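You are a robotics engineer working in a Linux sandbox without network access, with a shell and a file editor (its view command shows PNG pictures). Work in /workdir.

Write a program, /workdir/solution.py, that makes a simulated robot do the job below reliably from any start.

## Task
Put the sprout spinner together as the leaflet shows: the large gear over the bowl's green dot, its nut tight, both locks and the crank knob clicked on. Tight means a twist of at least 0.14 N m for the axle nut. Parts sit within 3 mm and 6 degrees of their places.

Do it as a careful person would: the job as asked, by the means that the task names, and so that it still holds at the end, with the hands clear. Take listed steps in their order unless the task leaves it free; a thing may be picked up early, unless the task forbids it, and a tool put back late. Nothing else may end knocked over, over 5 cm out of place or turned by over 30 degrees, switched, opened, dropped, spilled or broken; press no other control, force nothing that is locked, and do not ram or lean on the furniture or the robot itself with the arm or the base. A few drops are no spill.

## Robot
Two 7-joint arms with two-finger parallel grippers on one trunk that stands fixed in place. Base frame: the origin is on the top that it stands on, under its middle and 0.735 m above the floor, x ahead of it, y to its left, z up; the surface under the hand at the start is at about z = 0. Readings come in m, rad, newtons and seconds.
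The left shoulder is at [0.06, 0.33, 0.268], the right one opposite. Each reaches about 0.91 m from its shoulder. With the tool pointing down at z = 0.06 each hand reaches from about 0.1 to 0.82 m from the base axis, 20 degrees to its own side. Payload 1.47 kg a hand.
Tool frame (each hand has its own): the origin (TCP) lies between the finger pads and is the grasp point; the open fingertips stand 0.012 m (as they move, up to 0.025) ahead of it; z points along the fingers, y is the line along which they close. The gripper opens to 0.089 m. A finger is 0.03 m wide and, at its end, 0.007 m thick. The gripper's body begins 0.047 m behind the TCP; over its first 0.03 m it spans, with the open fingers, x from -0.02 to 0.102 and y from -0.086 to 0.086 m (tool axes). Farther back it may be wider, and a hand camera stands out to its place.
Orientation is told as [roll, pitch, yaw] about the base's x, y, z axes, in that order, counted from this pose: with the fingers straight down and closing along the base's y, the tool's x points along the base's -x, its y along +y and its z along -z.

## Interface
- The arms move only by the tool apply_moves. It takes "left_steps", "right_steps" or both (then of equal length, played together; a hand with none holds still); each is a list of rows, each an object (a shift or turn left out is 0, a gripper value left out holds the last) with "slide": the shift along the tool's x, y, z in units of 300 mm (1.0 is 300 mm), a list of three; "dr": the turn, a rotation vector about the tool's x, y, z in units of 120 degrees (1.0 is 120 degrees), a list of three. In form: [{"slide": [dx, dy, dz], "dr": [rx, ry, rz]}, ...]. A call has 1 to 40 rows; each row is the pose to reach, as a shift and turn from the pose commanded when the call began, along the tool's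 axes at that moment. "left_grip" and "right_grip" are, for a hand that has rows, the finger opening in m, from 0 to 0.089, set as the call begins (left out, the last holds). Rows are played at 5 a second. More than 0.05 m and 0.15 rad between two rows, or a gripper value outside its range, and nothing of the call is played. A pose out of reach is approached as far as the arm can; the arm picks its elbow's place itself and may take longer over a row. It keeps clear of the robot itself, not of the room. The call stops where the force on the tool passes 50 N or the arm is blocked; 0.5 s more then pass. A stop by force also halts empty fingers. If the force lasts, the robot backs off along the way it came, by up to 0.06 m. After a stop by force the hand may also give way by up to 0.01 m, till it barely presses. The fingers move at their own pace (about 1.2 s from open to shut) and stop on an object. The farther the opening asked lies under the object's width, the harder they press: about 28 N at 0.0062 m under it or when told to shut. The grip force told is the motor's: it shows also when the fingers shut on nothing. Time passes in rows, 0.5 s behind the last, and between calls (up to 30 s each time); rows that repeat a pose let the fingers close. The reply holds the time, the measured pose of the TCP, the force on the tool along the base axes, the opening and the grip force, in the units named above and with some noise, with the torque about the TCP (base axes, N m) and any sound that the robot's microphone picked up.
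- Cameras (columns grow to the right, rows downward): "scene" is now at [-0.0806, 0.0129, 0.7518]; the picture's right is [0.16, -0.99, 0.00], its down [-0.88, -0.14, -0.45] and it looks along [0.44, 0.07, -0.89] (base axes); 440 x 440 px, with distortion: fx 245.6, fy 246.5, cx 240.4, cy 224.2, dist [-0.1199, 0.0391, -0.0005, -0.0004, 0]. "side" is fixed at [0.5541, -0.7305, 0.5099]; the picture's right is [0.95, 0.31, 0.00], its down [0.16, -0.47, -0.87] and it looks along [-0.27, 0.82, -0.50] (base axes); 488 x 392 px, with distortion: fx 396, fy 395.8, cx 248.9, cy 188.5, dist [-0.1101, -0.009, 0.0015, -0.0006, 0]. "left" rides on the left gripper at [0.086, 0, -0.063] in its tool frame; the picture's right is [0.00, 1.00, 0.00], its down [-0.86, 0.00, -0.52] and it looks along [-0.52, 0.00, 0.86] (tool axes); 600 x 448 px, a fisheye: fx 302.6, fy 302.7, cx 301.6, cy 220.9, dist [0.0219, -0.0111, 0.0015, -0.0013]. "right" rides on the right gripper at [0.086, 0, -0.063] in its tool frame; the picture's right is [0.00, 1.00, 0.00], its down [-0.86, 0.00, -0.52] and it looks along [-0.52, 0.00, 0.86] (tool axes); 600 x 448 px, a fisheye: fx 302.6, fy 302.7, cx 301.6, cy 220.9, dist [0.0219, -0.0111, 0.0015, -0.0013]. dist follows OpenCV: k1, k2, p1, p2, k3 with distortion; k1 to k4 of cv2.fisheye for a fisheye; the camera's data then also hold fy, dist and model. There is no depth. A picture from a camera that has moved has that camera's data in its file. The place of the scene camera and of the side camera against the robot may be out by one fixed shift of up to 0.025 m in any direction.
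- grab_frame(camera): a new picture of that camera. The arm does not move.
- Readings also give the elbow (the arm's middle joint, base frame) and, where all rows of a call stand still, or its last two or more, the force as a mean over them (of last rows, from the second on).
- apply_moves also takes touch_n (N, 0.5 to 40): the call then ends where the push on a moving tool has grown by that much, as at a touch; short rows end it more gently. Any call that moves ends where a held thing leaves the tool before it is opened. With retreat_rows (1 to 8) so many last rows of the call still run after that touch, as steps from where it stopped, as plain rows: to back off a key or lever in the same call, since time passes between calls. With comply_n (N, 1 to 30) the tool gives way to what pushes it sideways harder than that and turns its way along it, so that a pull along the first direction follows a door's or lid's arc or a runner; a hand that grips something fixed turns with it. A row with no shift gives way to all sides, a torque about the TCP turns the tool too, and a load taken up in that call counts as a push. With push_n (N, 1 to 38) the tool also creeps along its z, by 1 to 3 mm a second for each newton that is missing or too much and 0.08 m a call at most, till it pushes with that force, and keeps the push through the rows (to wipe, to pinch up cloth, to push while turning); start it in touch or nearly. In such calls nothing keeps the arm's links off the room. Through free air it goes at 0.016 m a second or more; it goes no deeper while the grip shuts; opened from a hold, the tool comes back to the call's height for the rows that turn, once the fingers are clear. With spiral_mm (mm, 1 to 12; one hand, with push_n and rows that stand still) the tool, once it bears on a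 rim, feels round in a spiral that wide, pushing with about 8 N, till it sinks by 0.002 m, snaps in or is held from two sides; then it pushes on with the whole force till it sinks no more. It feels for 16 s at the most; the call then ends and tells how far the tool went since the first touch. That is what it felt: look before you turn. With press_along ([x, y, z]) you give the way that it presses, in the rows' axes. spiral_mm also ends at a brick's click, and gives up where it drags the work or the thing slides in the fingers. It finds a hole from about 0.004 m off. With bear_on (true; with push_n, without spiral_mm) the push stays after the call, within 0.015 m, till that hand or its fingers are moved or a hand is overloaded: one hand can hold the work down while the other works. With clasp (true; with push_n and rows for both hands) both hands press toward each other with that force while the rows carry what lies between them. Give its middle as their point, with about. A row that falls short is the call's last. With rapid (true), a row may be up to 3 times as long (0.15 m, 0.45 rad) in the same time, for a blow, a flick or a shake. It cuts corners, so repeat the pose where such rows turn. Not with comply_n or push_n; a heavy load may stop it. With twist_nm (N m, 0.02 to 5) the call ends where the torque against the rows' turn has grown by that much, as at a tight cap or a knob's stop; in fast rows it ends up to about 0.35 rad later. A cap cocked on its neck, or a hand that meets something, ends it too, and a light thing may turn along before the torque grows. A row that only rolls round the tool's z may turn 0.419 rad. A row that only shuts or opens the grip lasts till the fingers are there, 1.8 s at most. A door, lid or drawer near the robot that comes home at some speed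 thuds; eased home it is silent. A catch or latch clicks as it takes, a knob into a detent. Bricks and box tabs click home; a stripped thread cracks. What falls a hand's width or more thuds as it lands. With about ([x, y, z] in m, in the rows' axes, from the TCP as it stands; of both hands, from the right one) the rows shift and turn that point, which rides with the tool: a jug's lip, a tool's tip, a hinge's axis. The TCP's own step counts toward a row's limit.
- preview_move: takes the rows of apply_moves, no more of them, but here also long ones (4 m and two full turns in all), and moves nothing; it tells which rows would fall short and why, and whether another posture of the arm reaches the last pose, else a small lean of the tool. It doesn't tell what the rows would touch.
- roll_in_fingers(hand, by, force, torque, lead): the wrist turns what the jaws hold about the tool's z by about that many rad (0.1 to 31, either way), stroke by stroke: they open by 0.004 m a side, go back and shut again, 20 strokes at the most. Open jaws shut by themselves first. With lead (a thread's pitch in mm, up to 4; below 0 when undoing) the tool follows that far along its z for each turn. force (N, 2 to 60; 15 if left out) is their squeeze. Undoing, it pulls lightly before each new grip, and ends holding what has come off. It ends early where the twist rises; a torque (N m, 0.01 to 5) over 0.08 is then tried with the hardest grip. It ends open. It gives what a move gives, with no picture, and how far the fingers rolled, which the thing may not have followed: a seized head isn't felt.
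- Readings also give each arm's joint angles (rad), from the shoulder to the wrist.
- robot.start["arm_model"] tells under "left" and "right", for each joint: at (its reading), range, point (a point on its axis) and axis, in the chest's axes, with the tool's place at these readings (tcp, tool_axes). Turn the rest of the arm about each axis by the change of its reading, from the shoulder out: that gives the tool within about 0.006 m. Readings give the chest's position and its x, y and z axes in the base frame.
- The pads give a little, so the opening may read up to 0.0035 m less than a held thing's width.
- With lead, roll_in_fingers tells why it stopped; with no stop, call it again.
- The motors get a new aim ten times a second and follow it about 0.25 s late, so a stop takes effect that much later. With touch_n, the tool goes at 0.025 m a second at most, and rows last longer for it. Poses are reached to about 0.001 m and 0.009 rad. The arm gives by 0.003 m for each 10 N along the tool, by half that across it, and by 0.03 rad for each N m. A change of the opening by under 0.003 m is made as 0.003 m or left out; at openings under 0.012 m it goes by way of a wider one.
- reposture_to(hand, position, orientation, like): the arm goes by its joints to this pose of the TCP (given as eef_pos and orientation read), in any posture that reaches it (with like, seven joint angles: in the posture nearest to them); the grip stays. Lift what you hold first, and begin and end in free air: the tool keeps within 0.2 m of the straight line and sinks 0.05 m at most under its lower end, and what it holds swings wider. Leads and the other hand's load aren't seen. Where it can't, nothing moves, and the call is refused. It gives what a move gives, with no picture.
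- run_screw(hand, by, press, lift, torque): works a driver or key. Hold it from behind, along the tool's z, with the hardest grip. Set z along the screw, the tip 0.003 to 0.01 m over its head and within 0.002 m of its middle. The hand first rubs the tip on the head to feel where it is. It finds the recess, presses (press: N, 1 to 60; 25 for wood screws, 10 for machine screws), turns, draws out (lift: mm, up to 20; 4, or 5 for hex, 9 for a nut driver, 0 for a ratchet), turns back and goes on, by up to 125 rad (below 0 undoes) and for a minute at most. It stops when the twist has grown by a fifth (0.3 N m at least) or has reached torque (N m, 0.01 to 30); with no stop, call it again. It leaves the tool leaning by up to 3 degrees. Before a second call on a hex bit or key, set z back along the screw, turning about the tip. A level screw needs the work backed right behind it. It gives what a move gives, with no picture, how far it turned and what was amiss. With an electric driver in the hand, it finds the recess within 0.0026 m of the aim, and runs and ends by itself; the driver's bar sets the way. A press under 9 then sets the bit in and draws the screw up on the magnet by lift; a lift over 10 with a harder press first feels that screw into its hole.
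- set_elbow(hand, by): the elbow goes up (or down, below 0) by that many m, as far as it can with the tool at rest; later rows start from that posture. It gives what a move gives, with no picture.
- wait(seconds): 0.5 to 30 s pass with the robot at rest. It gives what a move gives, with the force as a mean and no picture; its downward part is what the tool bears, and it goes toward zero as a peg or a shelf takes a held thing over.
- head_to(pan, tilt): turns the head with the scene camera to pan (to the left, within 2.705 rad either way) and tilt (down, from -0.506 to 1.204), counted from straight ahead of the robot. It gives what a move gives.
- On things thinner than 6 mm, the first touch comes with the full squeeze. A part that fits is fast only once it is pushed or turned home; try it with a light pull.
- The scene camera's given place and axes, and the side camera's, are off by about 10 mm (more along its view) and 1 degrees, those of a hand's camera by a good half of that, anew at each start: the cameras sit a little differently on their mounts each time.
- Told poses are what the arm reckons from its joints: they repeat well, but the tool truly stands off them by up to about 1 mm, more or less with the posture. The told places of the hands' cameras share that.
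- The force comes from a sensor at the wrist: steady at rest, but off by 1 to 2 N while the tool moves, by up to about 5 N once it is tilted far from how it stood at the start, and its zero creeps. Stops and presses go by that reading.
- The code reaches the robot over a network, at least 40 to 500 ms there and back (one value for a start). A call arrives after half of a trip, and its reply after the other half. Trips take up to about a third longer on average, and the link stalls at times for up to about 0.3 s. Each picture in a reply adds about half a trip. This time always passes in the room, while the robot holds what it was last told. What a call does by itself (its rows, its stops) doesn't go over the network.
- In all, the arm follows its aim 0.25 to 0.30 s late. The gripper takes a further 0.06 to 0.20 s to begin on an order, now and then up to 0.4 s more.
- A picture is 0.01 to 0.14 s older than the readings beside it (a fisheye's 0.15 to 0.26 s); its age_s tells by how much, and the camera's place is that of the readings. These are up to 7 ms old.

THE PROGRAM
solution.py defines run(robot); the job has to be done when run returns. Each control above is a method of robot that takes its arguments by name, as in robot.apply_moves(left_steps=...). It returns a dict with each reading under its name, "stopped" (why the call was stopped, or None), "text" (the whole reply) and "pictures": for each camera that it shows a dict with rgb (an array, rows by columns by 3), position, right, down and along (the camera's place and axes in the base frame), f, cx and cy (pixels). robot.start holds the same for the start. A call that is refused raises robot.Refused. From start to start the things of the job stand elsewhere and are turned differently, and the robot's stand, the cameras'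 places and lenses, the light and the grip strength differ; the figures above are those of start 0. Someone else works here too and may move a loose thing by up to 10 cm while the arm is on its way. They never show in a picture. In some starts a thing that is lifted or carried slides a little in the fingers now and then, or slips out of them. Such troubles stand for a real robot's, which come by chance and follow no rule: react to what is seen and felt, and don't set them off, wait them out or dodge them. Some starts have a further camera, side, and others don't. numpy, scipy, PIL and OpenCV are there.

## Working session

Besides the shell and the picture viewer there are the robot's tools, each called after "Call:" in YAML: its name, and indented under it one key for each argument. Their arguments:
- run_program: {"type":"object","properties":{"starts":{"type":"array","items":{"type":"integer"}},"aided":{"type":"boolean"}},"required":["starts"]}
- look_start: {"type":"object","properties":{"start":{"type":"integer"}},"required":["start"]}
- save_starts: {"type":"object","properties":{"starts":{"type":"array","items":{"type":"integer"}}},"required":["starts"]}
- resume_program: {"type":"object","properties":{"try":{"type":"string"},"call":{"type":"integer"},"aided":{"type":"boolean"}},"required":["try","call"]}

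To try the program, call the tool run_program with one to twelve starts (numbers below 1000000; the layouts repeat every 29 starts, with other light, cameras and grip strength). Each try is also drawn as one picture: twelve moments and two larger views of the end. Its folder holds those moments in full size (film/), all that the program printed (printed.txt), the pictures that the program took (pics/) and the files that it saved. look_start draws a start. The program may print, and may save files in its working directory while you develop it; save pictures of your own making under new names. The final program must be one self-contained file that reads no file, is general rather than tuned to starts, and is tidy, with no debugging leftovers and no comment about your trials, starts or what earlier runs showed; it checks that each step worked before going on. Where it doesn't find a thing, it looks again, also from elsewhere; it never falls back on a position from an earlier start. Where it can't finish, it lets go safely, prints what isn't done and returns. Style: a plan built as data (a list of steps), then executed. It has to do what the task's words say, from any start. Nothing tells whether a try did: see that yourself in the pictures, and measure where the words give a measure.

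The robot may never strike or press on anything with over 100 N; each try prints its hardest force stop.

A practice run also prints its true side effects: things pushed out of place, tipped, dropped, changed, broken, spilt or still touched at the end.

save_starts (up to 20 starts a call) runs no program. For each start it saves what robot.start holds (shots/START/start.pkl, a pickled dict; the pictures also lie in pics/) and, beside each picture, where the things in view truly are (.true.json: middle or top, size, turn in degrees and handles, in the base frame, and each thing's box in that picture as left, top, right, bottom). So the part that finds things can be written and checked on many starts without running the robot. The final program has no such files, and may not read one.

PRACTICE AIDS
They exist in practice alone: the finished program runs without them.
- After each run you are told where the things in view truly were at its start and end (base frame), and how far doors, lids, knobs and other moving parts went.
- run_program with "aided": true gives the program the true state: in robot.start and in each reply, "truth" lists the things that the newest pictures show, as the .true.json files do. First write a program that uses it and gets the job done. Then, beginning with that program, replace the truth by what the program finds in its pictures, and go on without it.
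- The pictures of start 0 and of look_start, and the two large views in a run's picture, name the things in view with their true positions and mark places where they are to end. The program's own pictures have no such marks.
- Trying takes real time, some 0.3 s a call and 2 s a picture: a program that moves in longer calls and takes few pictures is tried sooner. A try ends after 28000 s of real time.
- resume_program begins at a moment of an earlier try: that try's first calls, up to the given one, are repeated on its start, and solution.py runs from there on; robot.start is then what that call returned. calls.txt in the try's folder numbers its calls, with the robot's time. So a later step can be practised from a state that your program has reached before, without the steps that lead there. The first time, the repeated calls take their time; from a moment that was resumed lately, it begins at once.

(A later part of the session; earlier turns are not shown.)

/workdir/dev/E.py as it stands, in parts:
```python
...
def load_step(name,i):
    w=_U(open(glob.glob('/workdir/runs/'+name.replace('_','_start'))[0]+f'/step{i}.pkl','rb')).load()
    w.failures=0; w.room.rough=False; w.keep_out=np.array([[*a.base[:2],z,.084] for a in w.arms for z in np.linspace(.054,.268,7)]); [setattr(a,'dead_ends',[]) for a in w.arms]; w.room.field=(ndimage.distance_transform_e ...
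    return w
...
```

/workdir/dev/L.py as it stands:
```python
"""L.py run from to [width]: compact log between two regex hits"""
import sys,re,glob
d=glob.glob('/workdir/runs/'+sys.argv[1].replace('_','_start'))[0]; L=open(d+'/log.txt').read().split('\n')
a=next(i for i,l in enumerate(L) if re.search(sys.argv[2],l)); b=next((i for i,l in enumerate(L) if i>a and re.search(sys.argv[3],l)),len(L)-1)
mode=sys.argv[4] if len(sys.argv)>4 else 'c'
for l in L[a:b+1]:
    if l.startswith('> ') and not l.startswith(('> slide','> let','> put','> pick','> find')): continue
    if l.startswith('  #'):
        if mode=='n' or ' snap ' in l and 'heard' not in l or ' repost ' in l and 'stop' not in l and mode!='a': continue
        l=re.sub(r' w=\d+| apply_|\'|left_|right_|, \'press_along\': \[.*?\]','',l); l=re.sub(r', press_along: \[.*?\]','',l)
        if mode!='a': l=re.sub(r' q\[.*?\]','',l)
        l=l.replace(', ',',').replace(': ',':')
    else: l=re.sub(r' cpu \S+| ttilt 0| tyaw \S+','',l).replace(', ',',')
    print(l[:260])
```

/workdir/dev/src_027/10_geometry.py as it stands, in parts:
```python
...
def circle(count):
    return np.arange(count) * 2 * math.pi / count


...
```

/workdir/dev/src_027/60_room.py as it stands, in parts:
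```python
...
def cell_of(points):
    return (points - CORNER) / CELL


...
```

View /workdir/runs/027_start34/film.png

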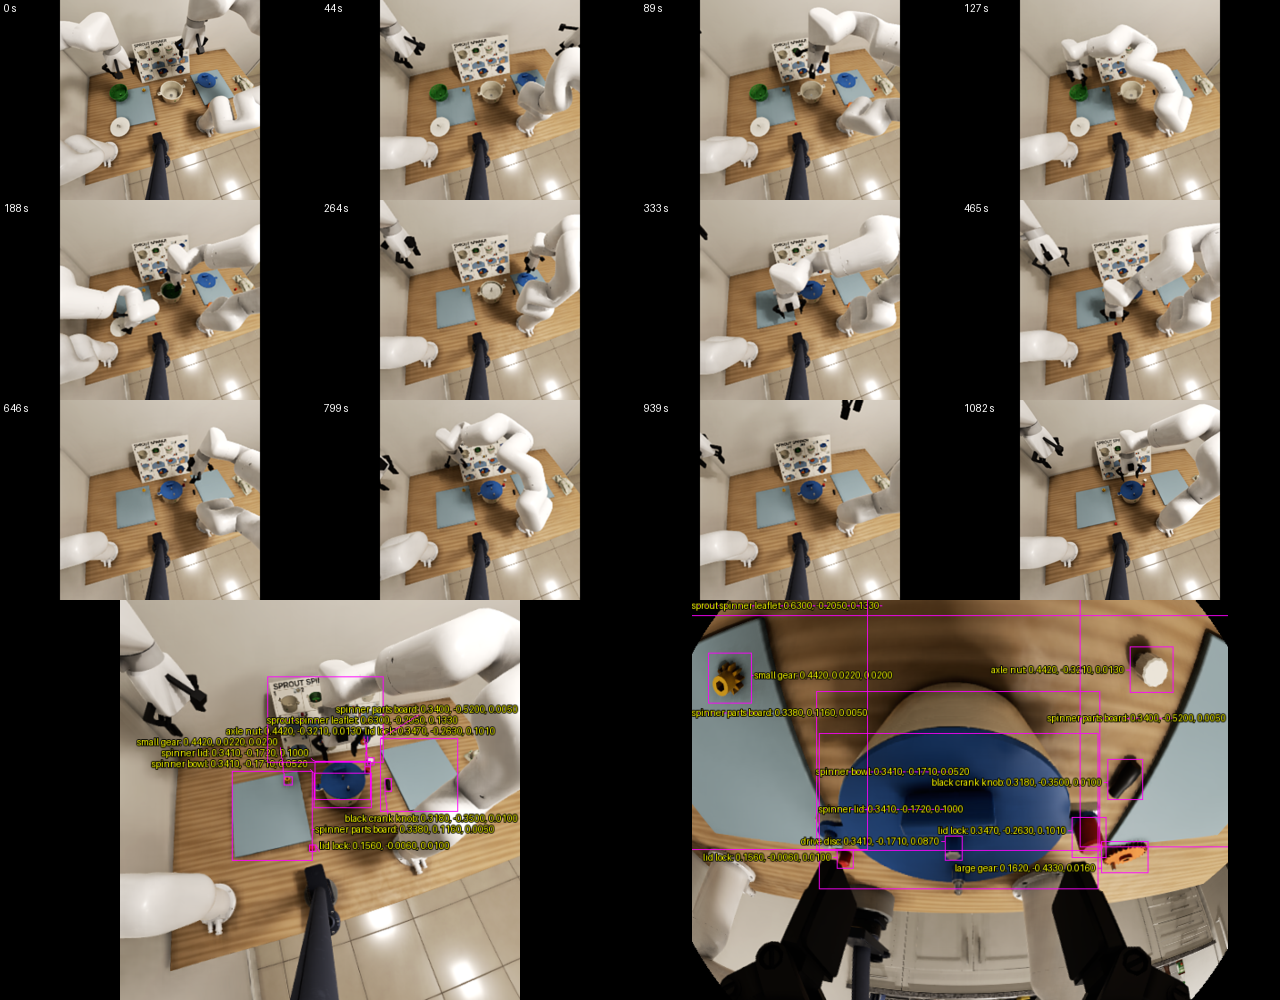

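```bash
cd /workdir; grep -c CRASH runs/027_*/log.txt | grep -v ":0"; python dev/L.py 027_34 "STEP 0" "STEP 3" a | cut -c1-230 | head -120
```

```text
=== STEP 0 look over the table call 0 t=0
  #1 t=1.2 {steps:1,grip:0.0888} p[381.8,87.5,296.0] F[-0.2,0.1,0.0] M[-0.02,-0.03,0.0] gap 88.8 q[0.78,-0.26,-0.12,2.11,-0.03,1.29,-2.47]
  #2 t=2.0 {steps:1,grip:0.0888} p[371.4,-276.2,352.0] F[0.0,0.1,0.1] M[-0.01,-0.01,0.0] gap 88.8 q[1.29,-0.83,-0.69,2.15,-0.49,1.67,-2.42]
  #3 t=3.5 repost {hand:left} p[321.4,242.1,343.0] F[0.1,0.1,0.3] M[0.0,0.0,0.01] gap 88.8 q[0.18,-0.4,-0.02,2.09,0.19,1.8,-2.62]
  #5 t=5.9 repost {hand:left} p[321.2,25.4,342.2] F[0.1,-0.1,-0.1] M[0.01,0.02,0.0] gap 88.8 q[0.63,-0.02,0.07,1.73,0.26,1.74,-2.44]
  #7 t=9.0 repost {hand:right} p[319.3,-480.2,550.3] F[0.0,0.0,-0.1] M[0.0,-0.01,0.01] gap 88.8 q[-0.48,-0.3,-0.03,1.37,-0.01,2.08,-2.41]
  #8 t=10.4 repost {hand:left} p[320.9,-178.0,342.9] F[-0.2,0.0,0.2] M[-0.01,-0.01,0.02] gap 88.8 q[0.89,0.44,0.06,1.17,0.36,1.65,-1.84]
  #10 t=13.1 repost {hand:left} p[423.5,119.2,360.1] F[0.1,0.0,-0.2] M[0.0,0.02,0.01] gap 88.8 q[0.52,-0.19,0.0,1.87,0.0,1.47,-1.84]
  #11 t=14.8 repost {hand:right} p[324.6,-368.5,343.0] F[-0.5,-0.2,-0.1] M[0.04,-0.08,-0.03] gap 88.8 q[-0.28,-0.4,-0.01,2.08,0.15,1.83,-2.73]
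  #13 t=17.1 repost {hand:right} p[336.6,-590.8,343.9] F[0.4,0.2,0.0] M[-0.03,0.06,0.0] gap 88.8 q[-0.94,-0.33,-0.05,2.08,0.38,1.44,-1.74]
< chart_table 
     bowl mid[342.2,-172.0,42.7] tilt 0.0 yaw 94.0 ERR[1.2,-1.0,-0.5]
     basket mid[451.2,203.7,40.0] tilt 0.0 yaw -47.7 ERR[0.2,-0.3,-0.0]
     lid mid[396.6,-496.9,24.5] tilt 0.0 yaw -90.3 ERR[-3.4,3.1,0.5]
     large gear mid[162.9,-436.4,19.3] tilt 168.5 yaw 101.6 ERR[1.6,-3.6,-0.1] ttilt 9
     drive disc mid[202.2,233.0,20.0] tilt 0.0 yaw -0.6 ERR[1.2,0.0,-0.0]
     small gear mid[442.7,20.4,19.5] tilt 0.0 yaw 21.5 ERR[1.7,-1.6,-0.5]
     lock mid[243.0,-696.7,10.0] tilt 0.0 yaw 0.2 ERR[-6.0,2.3,-0.0]
     lock mid[159.6,-12.2,20.0] tilt 0.0 yaw -3.9 ERR[3.6,-6.2,10.0]
     nut mid[441.7,-328.0,13.0] tilt 0.0 yaw -5.0 ERR[-0.3,-7.0,-0.0]
     knob mid[316.4,-356.6,9.5] tilt 90.0 yaw -12.6 ERR[-1.6,-6.6,-0.5] ttilt 90
=== STEP 1 calibrate the hand cameras call 14 t=17
  #15 t=28.2 repost {hand:left} p[415.0,-29.1,298.4] F[-0.1,0.0,0.0] M[0.0,-0.01,0.0] gap 88.8 q[0.78,0.09,0.01,1.73,-0.0,1.32,0.13]
  #16 t=31.2 repost {hand:left} p[342.7,-171.8,214.4] F[-0.3,0.0,0.0] M[0.0,-0.05,0.0] gap 88.8 q[1.06,0.37,-0.01,1.6,0.0,1.18,2.1]
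  #18 t=33.6 repost {hand:left} p[342.2,-172.2,214.6] F[-0.1,-0.2,-0.1] M[0.02,0.0,0.0] gap 88.8 q[1.01,0.37,0.05,1.6,-0.02,1.18,0.99]
  #20 t=36.3 repost {hand:left} p[342.5,-171.5,214.8] F[0.3,-0.2,0.1] M[0.03,0.05,0.01] gap 88.8 q[1.02,0.36,0.04,1.6,-0.02,1.17,-0.56]
  #22 t=39.1 repost {hand:left} p[342.0,-171.8,215.4] F[0.0,0.1,0.1] M[-0.02,0.0,0.01] gap 88.8 q[1.05,0.36,0.01,1.6,0.0,1.18,-2.1]
  #24 t=40.9 repost {hand:left} p[362.7,-136.9,156.2] F[0.1,0.3,0.0] M[-0.04,0.01,0.02] gap 88.8 q[0.82,0.28,0.02,1.99,0.71,0.83,-1.74]
< calibrate [1.8,-6.4,-2.1,-13.1,0.0,-1.2]
  #26 t=42.7 repost {hand:left} p[362.1,-136.4,250.2] F[-0.2,0.0,0.4] M[0.02,-0.03,0.02] gap 88.8 q[0.81,0.16,0.01,1.89,0.62,1.02,-1.58]
  #27 t=44.3 repost {hand:left} p[465.4,222.0,360.5] F[0.0,-0.1,0.3] M[0.01,0.0,0.01] gap 88.8 q[0.27,-0.2,-0.01,1.87,-0.0,1.46,-1.73]
  #28 t=46.8 repost {hand:right} p[341.3,-170.0,214.8] F[-0.1,0.3,0.1] M[-0.03,-0.01,-0.01] gap 88.8 q[0.52,-0.49,0.0,2.54,-0.0,1.09,-2.09]
  #30 t=49.1 repost {hand:right} p[341.8,-170.5,214.8] F[0.0,0.2,0.1] M[-0.03,0.0,0.0] gap 88.8 q[0.51,-0.49,0.01,2.54,-0.0,1.09,-0.97]
  #32 t=51.8 repost {hand:right} p[341.8,-170.8,214.6] F[-0.1,0.3,0.1] M[-0.04,-0.01,-0.01] gap 88.8 q[0.5,-0.49,0.01,2.54,0.0,1.09,0.56]
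  #34 t=54.6 repost {hand:right} p[341.8,-170.7,214.8] F[0.1,0.3,0.0] M[-0.03,0.01,0.0] gap 88.8 q[0.48,-0.49,0.04,2.54,0.02,1.09,2.09]
  #36 t=56.2 repost {hand:right} p[340.6,-129.0,156.9] F[-0.3,0.4,-0.2] M[-0.04,-0.02,0.02] gap 88.8 q[0.79,-0.01,0.06,2.27,-0.36,1.31,2.59]
< calibrate [2.7,-2.2,4.5,0.8,6.6,-6.7]
< chart_table 
     bowl mid[341.5,-171.8,42.7] tilt 0.0 yaw 94.0 ERR[0.5,-0.8,-0.5]
     basket mid[449.9,204.3,40.0] tilt 0.0 yaw -15.9 ERR[-1.1,0.3,-0.0]
     lid mid[400.7,-499.5,24.5] tilt 0.0 yaw -89.9 ERR[0.7,0.5,0.5]
     large gear mid[165.6,-431.1,9.3] tilt 168.5 yaw -170.5 ERR[4.2,2.3,-10.1] ttilt 9
     drive disc mid[200.4,233.6,20.0] tilt 0.0 yaw -0.2 ERR[-0.6,0.6,-0.0]
     small gear mid[442.8,21.7,19.5] tilt 0.0 yaw 22.0 ERR[1.8,-0.3,-0.5]
     lock mid[250.3,-698.1,10.0] tilt 0.0 yaw -0.7 ERR[1.3,0.9,-0.0]
     lock mid[157.3,-11.4,20.0] tilt 0.0 yaw -3.9 ERR[1.3,-5.4,10.0]
     nut mid[441.8,-321.3,13.0] tilt 0.0 yaw -6.2 ERR[-0.2,-0.3,-0.0]
     knob mid[318.0,-350.5,9.5] tilt 90.0 yaw -12.1 ERR[0.0,-0.5,-0.5] ttilt 90
< calibrate_cameras [-0.09,-0.65,0.0]
=== STEP 2 find the bowl and its green dot call 37 t=56
  #38 t=64.2 repost {hand:right} p[347.8,-131.6,141.2] F[-0.2,0.0,0.0] M[0.0,-0.02,0.02] gap 88.8 q[0.76,0.07,0.04,2.23,-0.31,1.32,2.69]
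< best_nearby q 0.57 bowl mid[342.0,-171.3,42.8] tilt 0.0 yaw 118.6 ERR[1.0,-0.3,-0.5]
  #40 t=65.8 repost {hand:right} p[347.0,-132.3,249.4] F[-0.2,-0.1,-0.2] M[0.0,0.0,0.0] gap 88.8 q[0.75,-0.07,0.05,2.06,-0.29,1.61,2.61]
  #41 t=67.7 repost {hand:right} p[479.6,-330.6,360.1] F[-0.1,0.2,0.0] M[-0.02,-0.01,0.0] gap 88.8 q[-0.01,-0.2,0.0,1.87,0.0,1.46,2.69]
  #42 t=70.3 repost {hand:left} p[302.7,-185.1,180.7] F[0.1,-0.2,0.0] M[0.03,0.02,0.01] gap 88.8 q[1.19,0.37,0.05,1.71,-0.33,1.08,-1.4]
  #43 t=72.0 repost {hand:left} p[301.2,-185.5,139.0] F[0.1,0.1,-0.2] M[-0.01,0.01,0.0] gap 88.8 q[1.18,0.42,0.05,1.76,-0.35,0.99,-1.37]
< best_nearby q 0.53 bowl mid[341.7,-171.2,42.8] tilt 0.0 yaw 109.4 ERR[0.7,-0.2,-0.5]
< locate bowl mid[341.7,-171.2,42.8] tilt 0.0 yaw 109.4 ERR[0.7,-0.2,-0.5]
  #45 t=74.2 repost {hand:right} p[319.2,-180.1,550.0] F[0.0,0.2,0.2] M[-0.04,-0.01,-0.01] gap 88.8 q[0.48,-0.31,0.03,1.38,0.01,2.07,2.68]
  #46 t=75.2 repost {hand:left} p[243.0,-195.2,128.4] F[-0.1,0.2,0.2] M[-0.02,0.01,0.0] gap 88.8 q[1.27,0.36,0.05,1.91,-0.38,0.85,-1.58]
  #48 t=77.7 repost {hand:left} p[199.1,-65.8,300.6] F[-0.1,-0.1,0.3] M[0.03,-0.03,0.01] gap 88.8 q[1.17,-0.21,0.06,2.06,0.01,1.29,-1.59]
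  #49 t=80.3 repost {hand:left} p[465.3,221.0,300.2] F[-0.1,-0.1,0.0] M[0.01,-0.02,0.01] gap 88.8 q[0.26,-0.2,-0.0,2.05,-0.0,1.3,-1.57]
  #50 t=82.8 repost {hand:left} p[350.3,253.0,550.3] F[0.1,0.2,0.0] M[-0.02,0.01,0.01] gap 88.8 q[0.27,-0.3,-0.0,1.37,-0.0,2.08,-1.58]
  #51 t=84.7 repost {hand:right} p[320.1,-181.1,300.1] F[0.1,0.3,0.1] M[-0.04,0.02,-0.01] gap 88.8 q[0.53,-0.62,-0.01,2.38,-0.0,1.38,2.68]
  #52 t=89.0 repost {hand:right} p[320.4,-181.1,299.6] F[-0.1,0.3,0.2] M[-0.05,-0.02,-0.01] gap 88.8 q[0.51,-0.62,0.01,2.39,0.0,1.37,-0.4]
  #53 t=90.6 repost {hand:right} p[425.4,-121.4,129.4] F[-0.1,0.3,0.2] M[-0.03,-0.02,0.01] gap 88.8 q[0.51,0.15,0.07,2.13,-0.14,1.11,-0.39]
PRINT find the bowl and its green dot: the green dot does not show on either side of the bowl
  #55 t=93.0 repost {hand:right} p[320.6,-182.1,299.8] F[-0.4,0.3,-0.1] M[-0.04,-0.04,0.0] gap 88.8 q[0.52,-0.62,0.0,2.39,0.0,1.38,-0.39]
  #56 t=94.7 repost {hand:right} p[349.3,-408.4,299.7] F[-0.2,0.5,-0.1] M[-0.08,-0.01,-0.01] gap 88.8 q[-0.25,-0.62,-0.02,2.38,-0.0,1.38,-0.39]
  #57 t=96.2 repost {hand:right} p[466.3,-439.3,359.6] F[-0.2,0.6,-0.1] M[-0.09,-0.03,-0.01] gap 88.8 q[-0.24,-0.19,-0.02,1.86,-0.0,1.47,-0.39]
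  #58 t=98.8 repost {hand:left} p[355.1,-170.4,148.2] F[0.1,-0.2,-0.1] M[0.03,0.01,0.0] gap 88.8 q[0.92,0.57,0.05,1.48,0.21,1.26,-2.26]
< best_nearby q 0.67 bowl mid[341.3,-171.1,42.8] tilt 0.0 yaw 94.4 ERR[0.3,-0.1,-0.5]
  #60 t=101.0 repost {hand:left} p[355.2,-169.9,179.6] F[-0.2,0.2,-0.1] M[-0.01,-0.04,0.02] gap 88.8 q[0.91,0.54,0.05,1.43,0.2,1.33,-2.24]
  #61 t=103.4 repost {hand:left} p[466.0,220.6,359.6] F[0.2,0.0,-0.3] M[0.01,0.03,0.01] gap 88.8 q[0.27,-0.19,-0.0,1.87,0.0,1.47,-2.26]
  #62 t=105.3 repost {hand:right} p[356.8,-171.5,249.9] F[-0.2,0.2,-0.1] M[-0.03,-0.04,0.0] gap 88.8 q[0.49,-0.47,0.0,2.43,-0.0,1.19,0.49]
  #63 t=106.5 repost {hand:right} p[356.4,-172.5,148.2] F[-0.2,0.4,0.0] M[-0.06,-0.03,-0.01] gap 88.8 q[0.48,-0.34,0.01,2.63,0.0,0.86,0.49]
< best_nearby q 0.65 bowl mid[341.5,-171.1,42.8] tilt 0.0 yaw 94.3 ERR[0.5,-0.1,-0.5]
< locate bowl mid[341.5,-171.1,42.8] tilt 0.0 yaw 94.3 ERR[0.5,-0.1,-0.5]
  #65 t=108.2 repost {hand:right} p[357.5,-172.5,250.5] F[-0.2,0.5,-0.2] M[-0.07,-0.03,0.0] gap 88.8 q[0.5,-0.48,-0.01,2.43,-0.01,1.18,0.5]
  #66 t=109.8 repost {hand:right} p[465.7,-221.5,360.6] F[-0.4,0.3,-0.1] M[-0.05,-0.05,0.0] gap 88.8 q[0.26,-0.19,-0.0,1.86,0.0,1.47,0.48]
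  #67 t=112.5 repost {hand:left} p[241.5,-165.9,128.7] F[0.1,0.0,-0.2] M[0.0,0.01,0.01] gap 88.8 q[1.22,0.22,0.06,2.12,-0.38,0.67,-1.93]
=== STEP 3 basket onto the centre pin call 68 t=112
```

```bash
cd /workdir; grep -n "stopped" runs/027_start34/log.txt | grep -v "as much as was asked" | cut -c1-420; python dev/L.py 027_34 "STEP 6" "=== END" n | grep -v "^     \|^> let_go" | cut -c1-150 | awk 'NR<14 || NR>52' | head -120
```

```text
1066:  #577 t=1015.4 w=1592 repost {'hand': 'left'} p[660.0, 17.7, 157.3] F[-0.7, -0.9, 0.0] M[0.05, -0.03, 0.19] gap 88.3 q[0.34, 0.5, 0.03, 1.86, 1.82, 0.62, -2.26] stopped (left hand): the force on the tool passed its limit at 50 N (the readings are from after the stop); the commanded pose is now the measured one
1067:< travel TROUBLE the left arm was stopped on its way: stopped (left hand): the force on the tool passed its limit at 50 N (the readings are from after the stop); the commanded pose is now the measured one
=== STEP 6 click the first lock on call 180 t=310
< best_nearby q 0.36 lock mid[154.3,-3.7,10.0] tilt 0.0 yaw -19.7 ERR[-1.7,2.3,-0.0]
< best_nearby q 0.37 lock mid[154.9,-4.7,10.0] tilt 0.0 yaw -27.1 ERR[-1.1,1.3,-0.0]
> find_open_end lock
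< locate lock mid[154.9,-4.7,10.0] tilt 0.0 yaw -27.1 ERR[-1.1,1.3,-0.0]
< next_move TROUBLE no grip on the lock leads to its seat
PRINT click the first lock on: no grip on the lock leads to its seat
< best_nearby q 0.41 lock mid[154.3,-4.7,10.0] tilt 0.0 yaw -17.6 ERR[-1.7,1.3,-0.0]
< best_nearby q 0.38 lock mid[155.2,-5.1,10.0] tilt 0.0 yaw -27.2 ERR[-0.8,0.9,-0.0]
< best_nearby q 0.43 lock mid[155.0,-6.3,20.0] tilt 0.0 yaw -6.6 ERR[-1.0,-0.3,10.0]
< best_nearby q 0.34 lock mid[155.8,-5.9,10.0] tilt 0.0 yaw -21.5 ERR[-0.2,0.1,-0.0]
> find_open_end lock
< locate lock mid[155.8,-5.9,10.0] tilt 0.0 yaw -21.5 ERR[-0.2,0.1,-0.0]
PRINT click the first lock on: no grip on the lock leads to its seat
< best_nearby q 0.42 lock mid[155.4,-5.8,10.0] tilt 0.0 yaw -28.1 ERR[-0.6,0.2,-0.0]
< best_nearby q 0.40 lock mid[155.4,-5.9,10.0] tilt 0.0 yaw -34.6 ERR[-0.6,0.1,-0.0]
> find_open_end lock
< locate lock mid[155.4,-5.9,10.0] tilt 0.0 yaw -34.6 ERR[-0.6,0.1,-0.0]
< next_move TROUBLE no grip on the lock leads to its seat
PRINT click the first lock on: no grip on the lock leads to its seat
< travel TROUBLE the right arm has no free way
< chart_table 
< best_nearby q 0.66 lock mid[249.1,-699.4,10.0] tilt 0.0 yaw -15.5 ERR[0.1,-0.4,-0.0]
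< best_nearby q 0.64 lock mid[249.3,-699.4,10.0] tilt 0.0 yaw -34.2 ERR[0.3,-0.4,-0.0]
> find_open_end lock
< locate lock mid[249.3,-699.4,10.0] tilt 0.0 yaw -34.2 ERR[0.3,-0.4,-0.0]
< next_move right a-0 u0 d6.0 t0 SEAT
> pick_up lock right
< pick_up q 0.53 seen 1.00 lock mid[248.8,-699.6,60.5] tilt 0.2 yaw -34.2 ERR[-0.2,-0.6,50.5]
< check_hold q 0.51 seen 0.47 far 0.54 change [-0.2,0.0,-0.4,0.0,0.0,-0.0] lock mid[347.7,-263.7,134.4] tilt 0.1 yaw 94.1 ERR[0.7,0.3,-0.6]
< check_spinner True q 0.65 seen 0.64 lid mid[340.9,-170.9,100.1] tilt 0.0 yaw -85.9 ERR[-0.1,0.1,0.1]
> slide_on lock right
< slide_on True short -0.7 off [0.6,0.1]
=== STEP 7 click the second lock on call 332 t=620
< chart_table 
< best_nearby q 0.09 lock mid[341.9,-167.3,58.3] tilt 1.7 yaw -91.5 ERR[-5.1,95.7,-42.7]
< best_nearby q 0.19 lock mid[220.5,-59.3,123.8] tilt 138.3 yaw 174.7 ERR[64.5,-53.3,113.8]
< best_nearby q 0.08 lock mid[342.6,-168.0,57.5] tilt 4.6 yaw -92.9 ERR[-4.4,95.0,-43.5]
< best_nearby q 0.10 lock mid[224.8,-151.4,104.4] tilt 130.3 yaw 141.5 ERR[-122.2,111.6,3.4]
< best_nearby q 0.07 lock mid[338.6,-169.9,53.8] tilt 9.4 yaw -98.0 ERR[-8.4,93.1,-47.2]
< best_nearby q 0.14 lock mid[227.9,-136.1,86.3] tilt 90.5 yaw 28.0 ERR[71.9,-130.1,76.3]
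< locate TROUBLE the lock is lost: it is not where it was seen
PRINT click the second lock on: the lock is lost: it is not where it was seen
< chart_table 
< best_nearby q 0.09 lock mid[340.1,-171.4,59.9] tilt 5.0 yaw -86.8 ERR[-6.9,91.6,-41.1]
< best_nearby q 0.22 lock mid[255.7,-60.7,131.9] tilt 133.0 yaw -13.2 ERR[99.7,-54.7,121.9]
< best_nearby q 0.10 lock mid[339.2,-172.9,60.5] tilt 6.4 yaw -87.3 ERR[-7.8,90.1,-40.5]
< best_nearby q 0.12 lock mid[258.9,-55.5,125.0] tilt 46.1 yaw -179.8 ERR[102.9,-49.5,115.0]
< best_nearby q 0.08 lock mid[342.9,-168.3,55.5] tilt 3.4 yaw -96.1 ERR[-4.1,94.7,-45.5]
< best_nearby q 0.08 lock mid[346.1,-61.1,128.6] tilt 50.5 yaw 28.2 ERR[-0.9,201.9,27.6]
< locate TROUBLE the lock is lost: it is not where it was seen
PRINT click the second lock on: the lock is lost: it is not where it was seen
< chart_table 
< best_nearby q 0.08 lock mid[342.3,-167.8,59.4] tilt 1.8 yaw -87.5 ERR[-4.7,95.2,-41.6]
< best_nearby q 0.13 lock mid[220.8,-57.8,121.8] tilt 35.8 yaw -49.3 ERR[64.8,-51.8,111.8]
< best_nearby q 0.08 lock mid[336.5,-168.4,58.5] tilt 3.8 yaw -90.4 ERR[-10.5,94.6,-42.5]
< best_nearby q 0.05 lock mid[336.3,-169.4,60.6] tilt 3.5 yaw -88.9 ERR[-10.7,93.6,-40.4]
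< best_nearby q 0.06 lock mid[339.7,-171.1,59.1] tilt 8.6 yaw -88.1 ERR[-7.3,91.9,-41.9]
< best_nearby q 0.06 lock mid[340.5,-171.4,61.8] tilt 4.6 yaw -87.3 ERR[-6.5,91.6,-39.2]
< locate TROUBLE the lock is lost: it is not where it was seen
PRINT click the second lock on: the lock is lost: it is not where it was seen
< chart_table 
< best_nearby q 0.29 lock mid[690.6,-142.1,9.0] tilt 90.0 yaw -9.7 ERR[343.6,120.9,-92.0]
< locate TROUBLE no arm gets to where it is needed
PRINT click the second lock on: no arm gets to where it is needed
< travel TROUBLE the right arm has no free way
< best_nearby q 0.43 lock mid[654.4,-111.5,10.7] tilt 82.8 yaw -103.5 ERR[307.4,151.5,-90.3]
< best_nearby q 0.24 lock mid[656.3,-113.6,13.1] tilt 100.5 yaw -107.6 ERR[309.3,149.4,-87.9]
< best_nearby q 0.57 lock mid[637.6,-89.3,9.0] tilt 90.0 yaw -94.0 ERR[290.6,173.7,-92.0]
< best_nearby q 0.29 lock mid[636.1,-88.9,10.0] tilt 0.0 yaw 8.2 ERR[289.1,174.1,-91.0]
< best_nearby q 0.56 lock mid[647.7,-89.4,9.0] tilt 90.0 yaw -91.3 ERR[300.7,173.6,-92.0]
< best_nearby q 0.36 lock mid[647.7,-89.4,9.0] tilt 90.0 yaw -91.3 ERR[300.7,173.6,-92.0]
> find_open_end lock
< locate lock mid[647.7,-89.4,9.0] tilt 90.0 yaw 88.7 ERR[300.7,173.6,-92.0]
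< next_move TROUBLE no grip on the lock leads to its seat
PRINT click the second lock on: no grip on the lock leads to its seat
< best_nearby q 0.59 lock mid[636.6,-111.0,9.0] tilt 90.0 yaw -97.9 ERR[289.6,152.0,-92.0]
< best_nearby q 0.27 lock mid[637.1,-111.0,9.0] tilt 90.0 yaw -101.9 ERR[290.1,152.0,-92.0]
< best_nearby q 0.55 lock mid[643.5,-98.4,10.5] tilt 13.1 yaw 2.3 ERR[296.5,164.6,-90.5]
< best_nearby q 0.28 lock mid[642.2,-98.2,10.0] tilt 0.0 yaw 1.1 ERR[295.2,164.8,-91.0]
< best_nearby q 0.63 lock mid[643.0,-82.0,9.0] tilt 90.0 yaw 91.5 ERR[296.0,181.0,-92.0]
< best_nearby q 0.34 lock mid[643.1,-82.0,9.0] tilt 90.0 yaw 91.4 ERR[296.1,181.0,-92.0]
< locate TROUBLE the lock is lost: it is not where it was seen
PRINT click the second lock on: the lock is lost: it is not where it was seen
< chart_table 
< best_nearby q 0.07 lock mid[339.9,-172.1,59.9] tilt 1.8 yaw -85.6 ERR[-7.1,90.9,-41.1]
< best_nearby q 0.16 lock mid[222.5,-61.7,100.1] tilt 92.4 yaw -41.4 ERR[66.5,-55.7,90.1]
< best_nearby q 0.07 lock mid[340.4,-170.1,59.6] tilt 4.3 yaw -86.5 ERR[-6.6,92.9,-41.4]
< best_nearby q 0.17 lock mid[253.6,-55.2,124.5] tilt 133.3 yaw 150.6 ERR[97.6,-49.2,114.5]
< best_nearby q 0.06 lock mid[340.8,-170.7,59.5] tilt 3.3 yaw -86.8 ERR[-6.2,92.3,-41.5]
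< best_nearby q 0.16 lock mid[350.3,-254.4,97.2] tilt 80.7 yaw 172.5 ERR[3.3,8.6,-3.8]
< locate TROUBLE the lock is lost: it is not where it was seen
PRINT click the second lock on: the lock is lost: it is not where it was seen
< chart_table 
< best_nearby q 0.10 lock mid[341.2,-168.2,58.3] tilt 1.6 yaw -92.0 ERR[-5.8,94.8,-42.7]
< best_nearby q 0.16 lock mid[214.1,-115.3,80.8] tilt 75.5 yaw -18.6 ERR[58.1,-109.3,70.8]
< best_nearby q 0.09 lock mid[338.4,-168.6,57.9] tilt 4.8 yaw -90.5 ERR[-8.6,94.4,-43.1]
< best_nearby q 0.18 lock mid[228.4,-64.8,125.1] tilt 141.5 yaw -147.3 ERR[72.4,-58.8,115.1]
< best_nearby q 0.08 lock mid[338.9,-169.2,55.5] tilt 1.2 yaw -95.3 ERR[-8.1,93.8,-45.5]
< best_nearby q 0.08 lock mid[228.0,-74.0,105.8] tilt 9.6 yaw -0.1 ERR[72.0,-68.0,95.8]
< locate TROUBLE the lock is lost: it is not where it was seen
PRINT click the second lock on: the lock is lost: it is not where it was seen
< chart_table 
< best_nearby q 0.15 lock mid[531.5,-55.0,9.0] tilt 90.0 yaw -1.9 ERR[184.5,208.0,-92.0]
< best_nearby q 0.12 lock mid[531.1,-55.2,8.6] tilt 95.1 yaw -1.9 ERR[184.1,207.8,-92.4]
< best_nearby q 0.44 lock mid[652.6,-150.4,9.0] tilt 90.0 yaw 61.2 ERR[305.6,112.6,-92.0]
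< best_nearby q 0.27 lock mid[652.6,-150.5,9.0] tilt 90.0 yaw 62.4 ERR[305.6,112.5,-92.0]
< best_nearby q 0.42 lock mid[718.1,-83.6,9.0] tilt 90.0 yaw 75.5 ERR[371.1,179.4,-92.0]
< travel TROUBLE the left arm was stopped on its way: stopped (left hand): the force on the tool passed its limit at 50 N (the readings are from after
< best_nearby q 0.25 lock mid[719.1,-83.1,9.4] tilt 99.4 yaw 76.3 ERR[372.1,179.9,-91.6]
< locate TROUBLE the lock is lost: it is not where it was seen
PRINT click the second lock on: the lock is lost: it is not where it was seen
< chart_table 
< best_nearby q 0.09 lock mid[340.0,-167.5,58.5] tilt 3.4 yaw -90.3 ERR[-7.0,95.5,-42.5]
< best_nearby q 0.05 lock mid[341.2,-168.0,59.4] tilt 3.8 yaw -89.6 ERR[-5.8,95.0,-41.6]
< best_nearby q 0.08 lock mid[341.9,-171.6,60.6] tilt 4.6 yaw -85.7 ERR[-5.1,91.4,-40.4]
< best_nearby q 0.10 lock mid[283.9,-169.1,115.1] tilt 86.0 yaw 1.1 ERR[-63.1,93.9,14.1]
< best_nearby q 0.08 lock mid[344.1,-172.0,53.3] tilt 11.2 yaw -101.2 ERR[-2.9,91.0,-47.7]
< best_nearby q 0.18 lock mid[227.0,-64.9,106.1] tilt 54.1 yaw -90.5 ERR[71.0,-58.9,96.1]
< locate TROUBLE the lock is lost: it is not where it was seen
```

```bash
cd /workdir/dev; cat t62.py; cat > t98.py <<'E'
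from E import *
ims=[]
for name,i in (('027_34',6),('027_34',7),('024_5',6)):
    w=load_step(name,i); h=w.room.heights
    im=cv2.applyColorMap(np.uint8(np.clip(h/.3,0,1)*255),cv2.COLORMAP_JET); im[~w.room.table]=im[~w.room.table]*.75
    im=cv2.resize(im,None,fx=6,fy=6,interpolation=cv2.INTER_NEAREST)
    for t in w.parts:
        c=cell_of(t.middle); cv2.circle(im,(int(c[1]*6+3),int(c[0]*6+3)),int(t.kind.radius*600),(255,255,255),1)
    ims.append(im[250:760,150:1200][::-1,::-1])
cv2.imwrite('/workdir/view/m.png',np.vstack(ims))
E
python t98.py
```

```text
from E import *
def why(name,i,vk=None):
    w=load_step(name,i); r=Try(name); seat=PLAN[i].arguments[0]
    k=int(_re.search(rf'=== STEP {i} .*?#(\d+) snap[^#]*?< locate cpu',r.log,_re.S)[1]) if 0 else None
    seg=r.log[r.log.index(f'=== STEP {i} '):]; seg=seg[:seg.index('< next_move')]
    m=_re.findall(r'< locate cpu \S+ .*? mid(\[.*?\]) tilt (\S+) yaw (\S+)',seg)[-1]
    ks=[int(a) for a in _re.findall(r'#(\d+) snap',seg)]; v=r.view(ks[-1]); st=v.state
    for t,(kn,T) in zip(w.parts,st['parts']): t.pose=T
    th=next_part(w,seat.kind,np.array(eval(m[0]))/1000); th.pose=best_nearby(w,th,[r.view(k) for k in ks[-2:]]).pose
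    w.link.reading=pickle.load(open(f'{r.dir}/v{v.k:04d}.pkl','rb'))['read']
    here=present_site(w,th).table(w,th)[0]; there=seat.site(w).table(w,th)[0]
    print(name,seat.kind.name,th.middle.round(3),round(tilt_of(th.pose)/DEG),'here',np.isfinite(here).sum(1),'there',np.isfinite(there).sum(1),'of',here.shape[1],'room at thing',w.room.distance(th.middle[None]+[[0,0,0],[0,0,.05],[0,0,.1],[0,0,.2]]).round(3),'spots',np.round(free_spots(w,th),3).tolist())
    im=show_room(w.room,3)
    for t in w.parts:
        c=cell_of(t.middle); cv2.circle(im,(int((239-c[1])*3),int((139-c[0])*3)),int(t.kind.radius*300),(0,0,255) if t is th else (255,255,255),1)
    cv2.putText(im,name,(5,20),0,.6,(0,0,0),2)
    return w,th,im[60:,120:600]
import re; _re=re; __all__=[k for k in dir() if not k.startswith("__")]
if __name__=='__main__':
    ims=[why(n,i)[2] for n,i in (('023_5',11),('023_6',11),('023_18',8),('023_27',4))]
    ims+=[show_room(load_step(n,i).room,3)[60:,120:600] for n,i in (('023_22',10),('023_9',10))]
    mont(ims,3)
```

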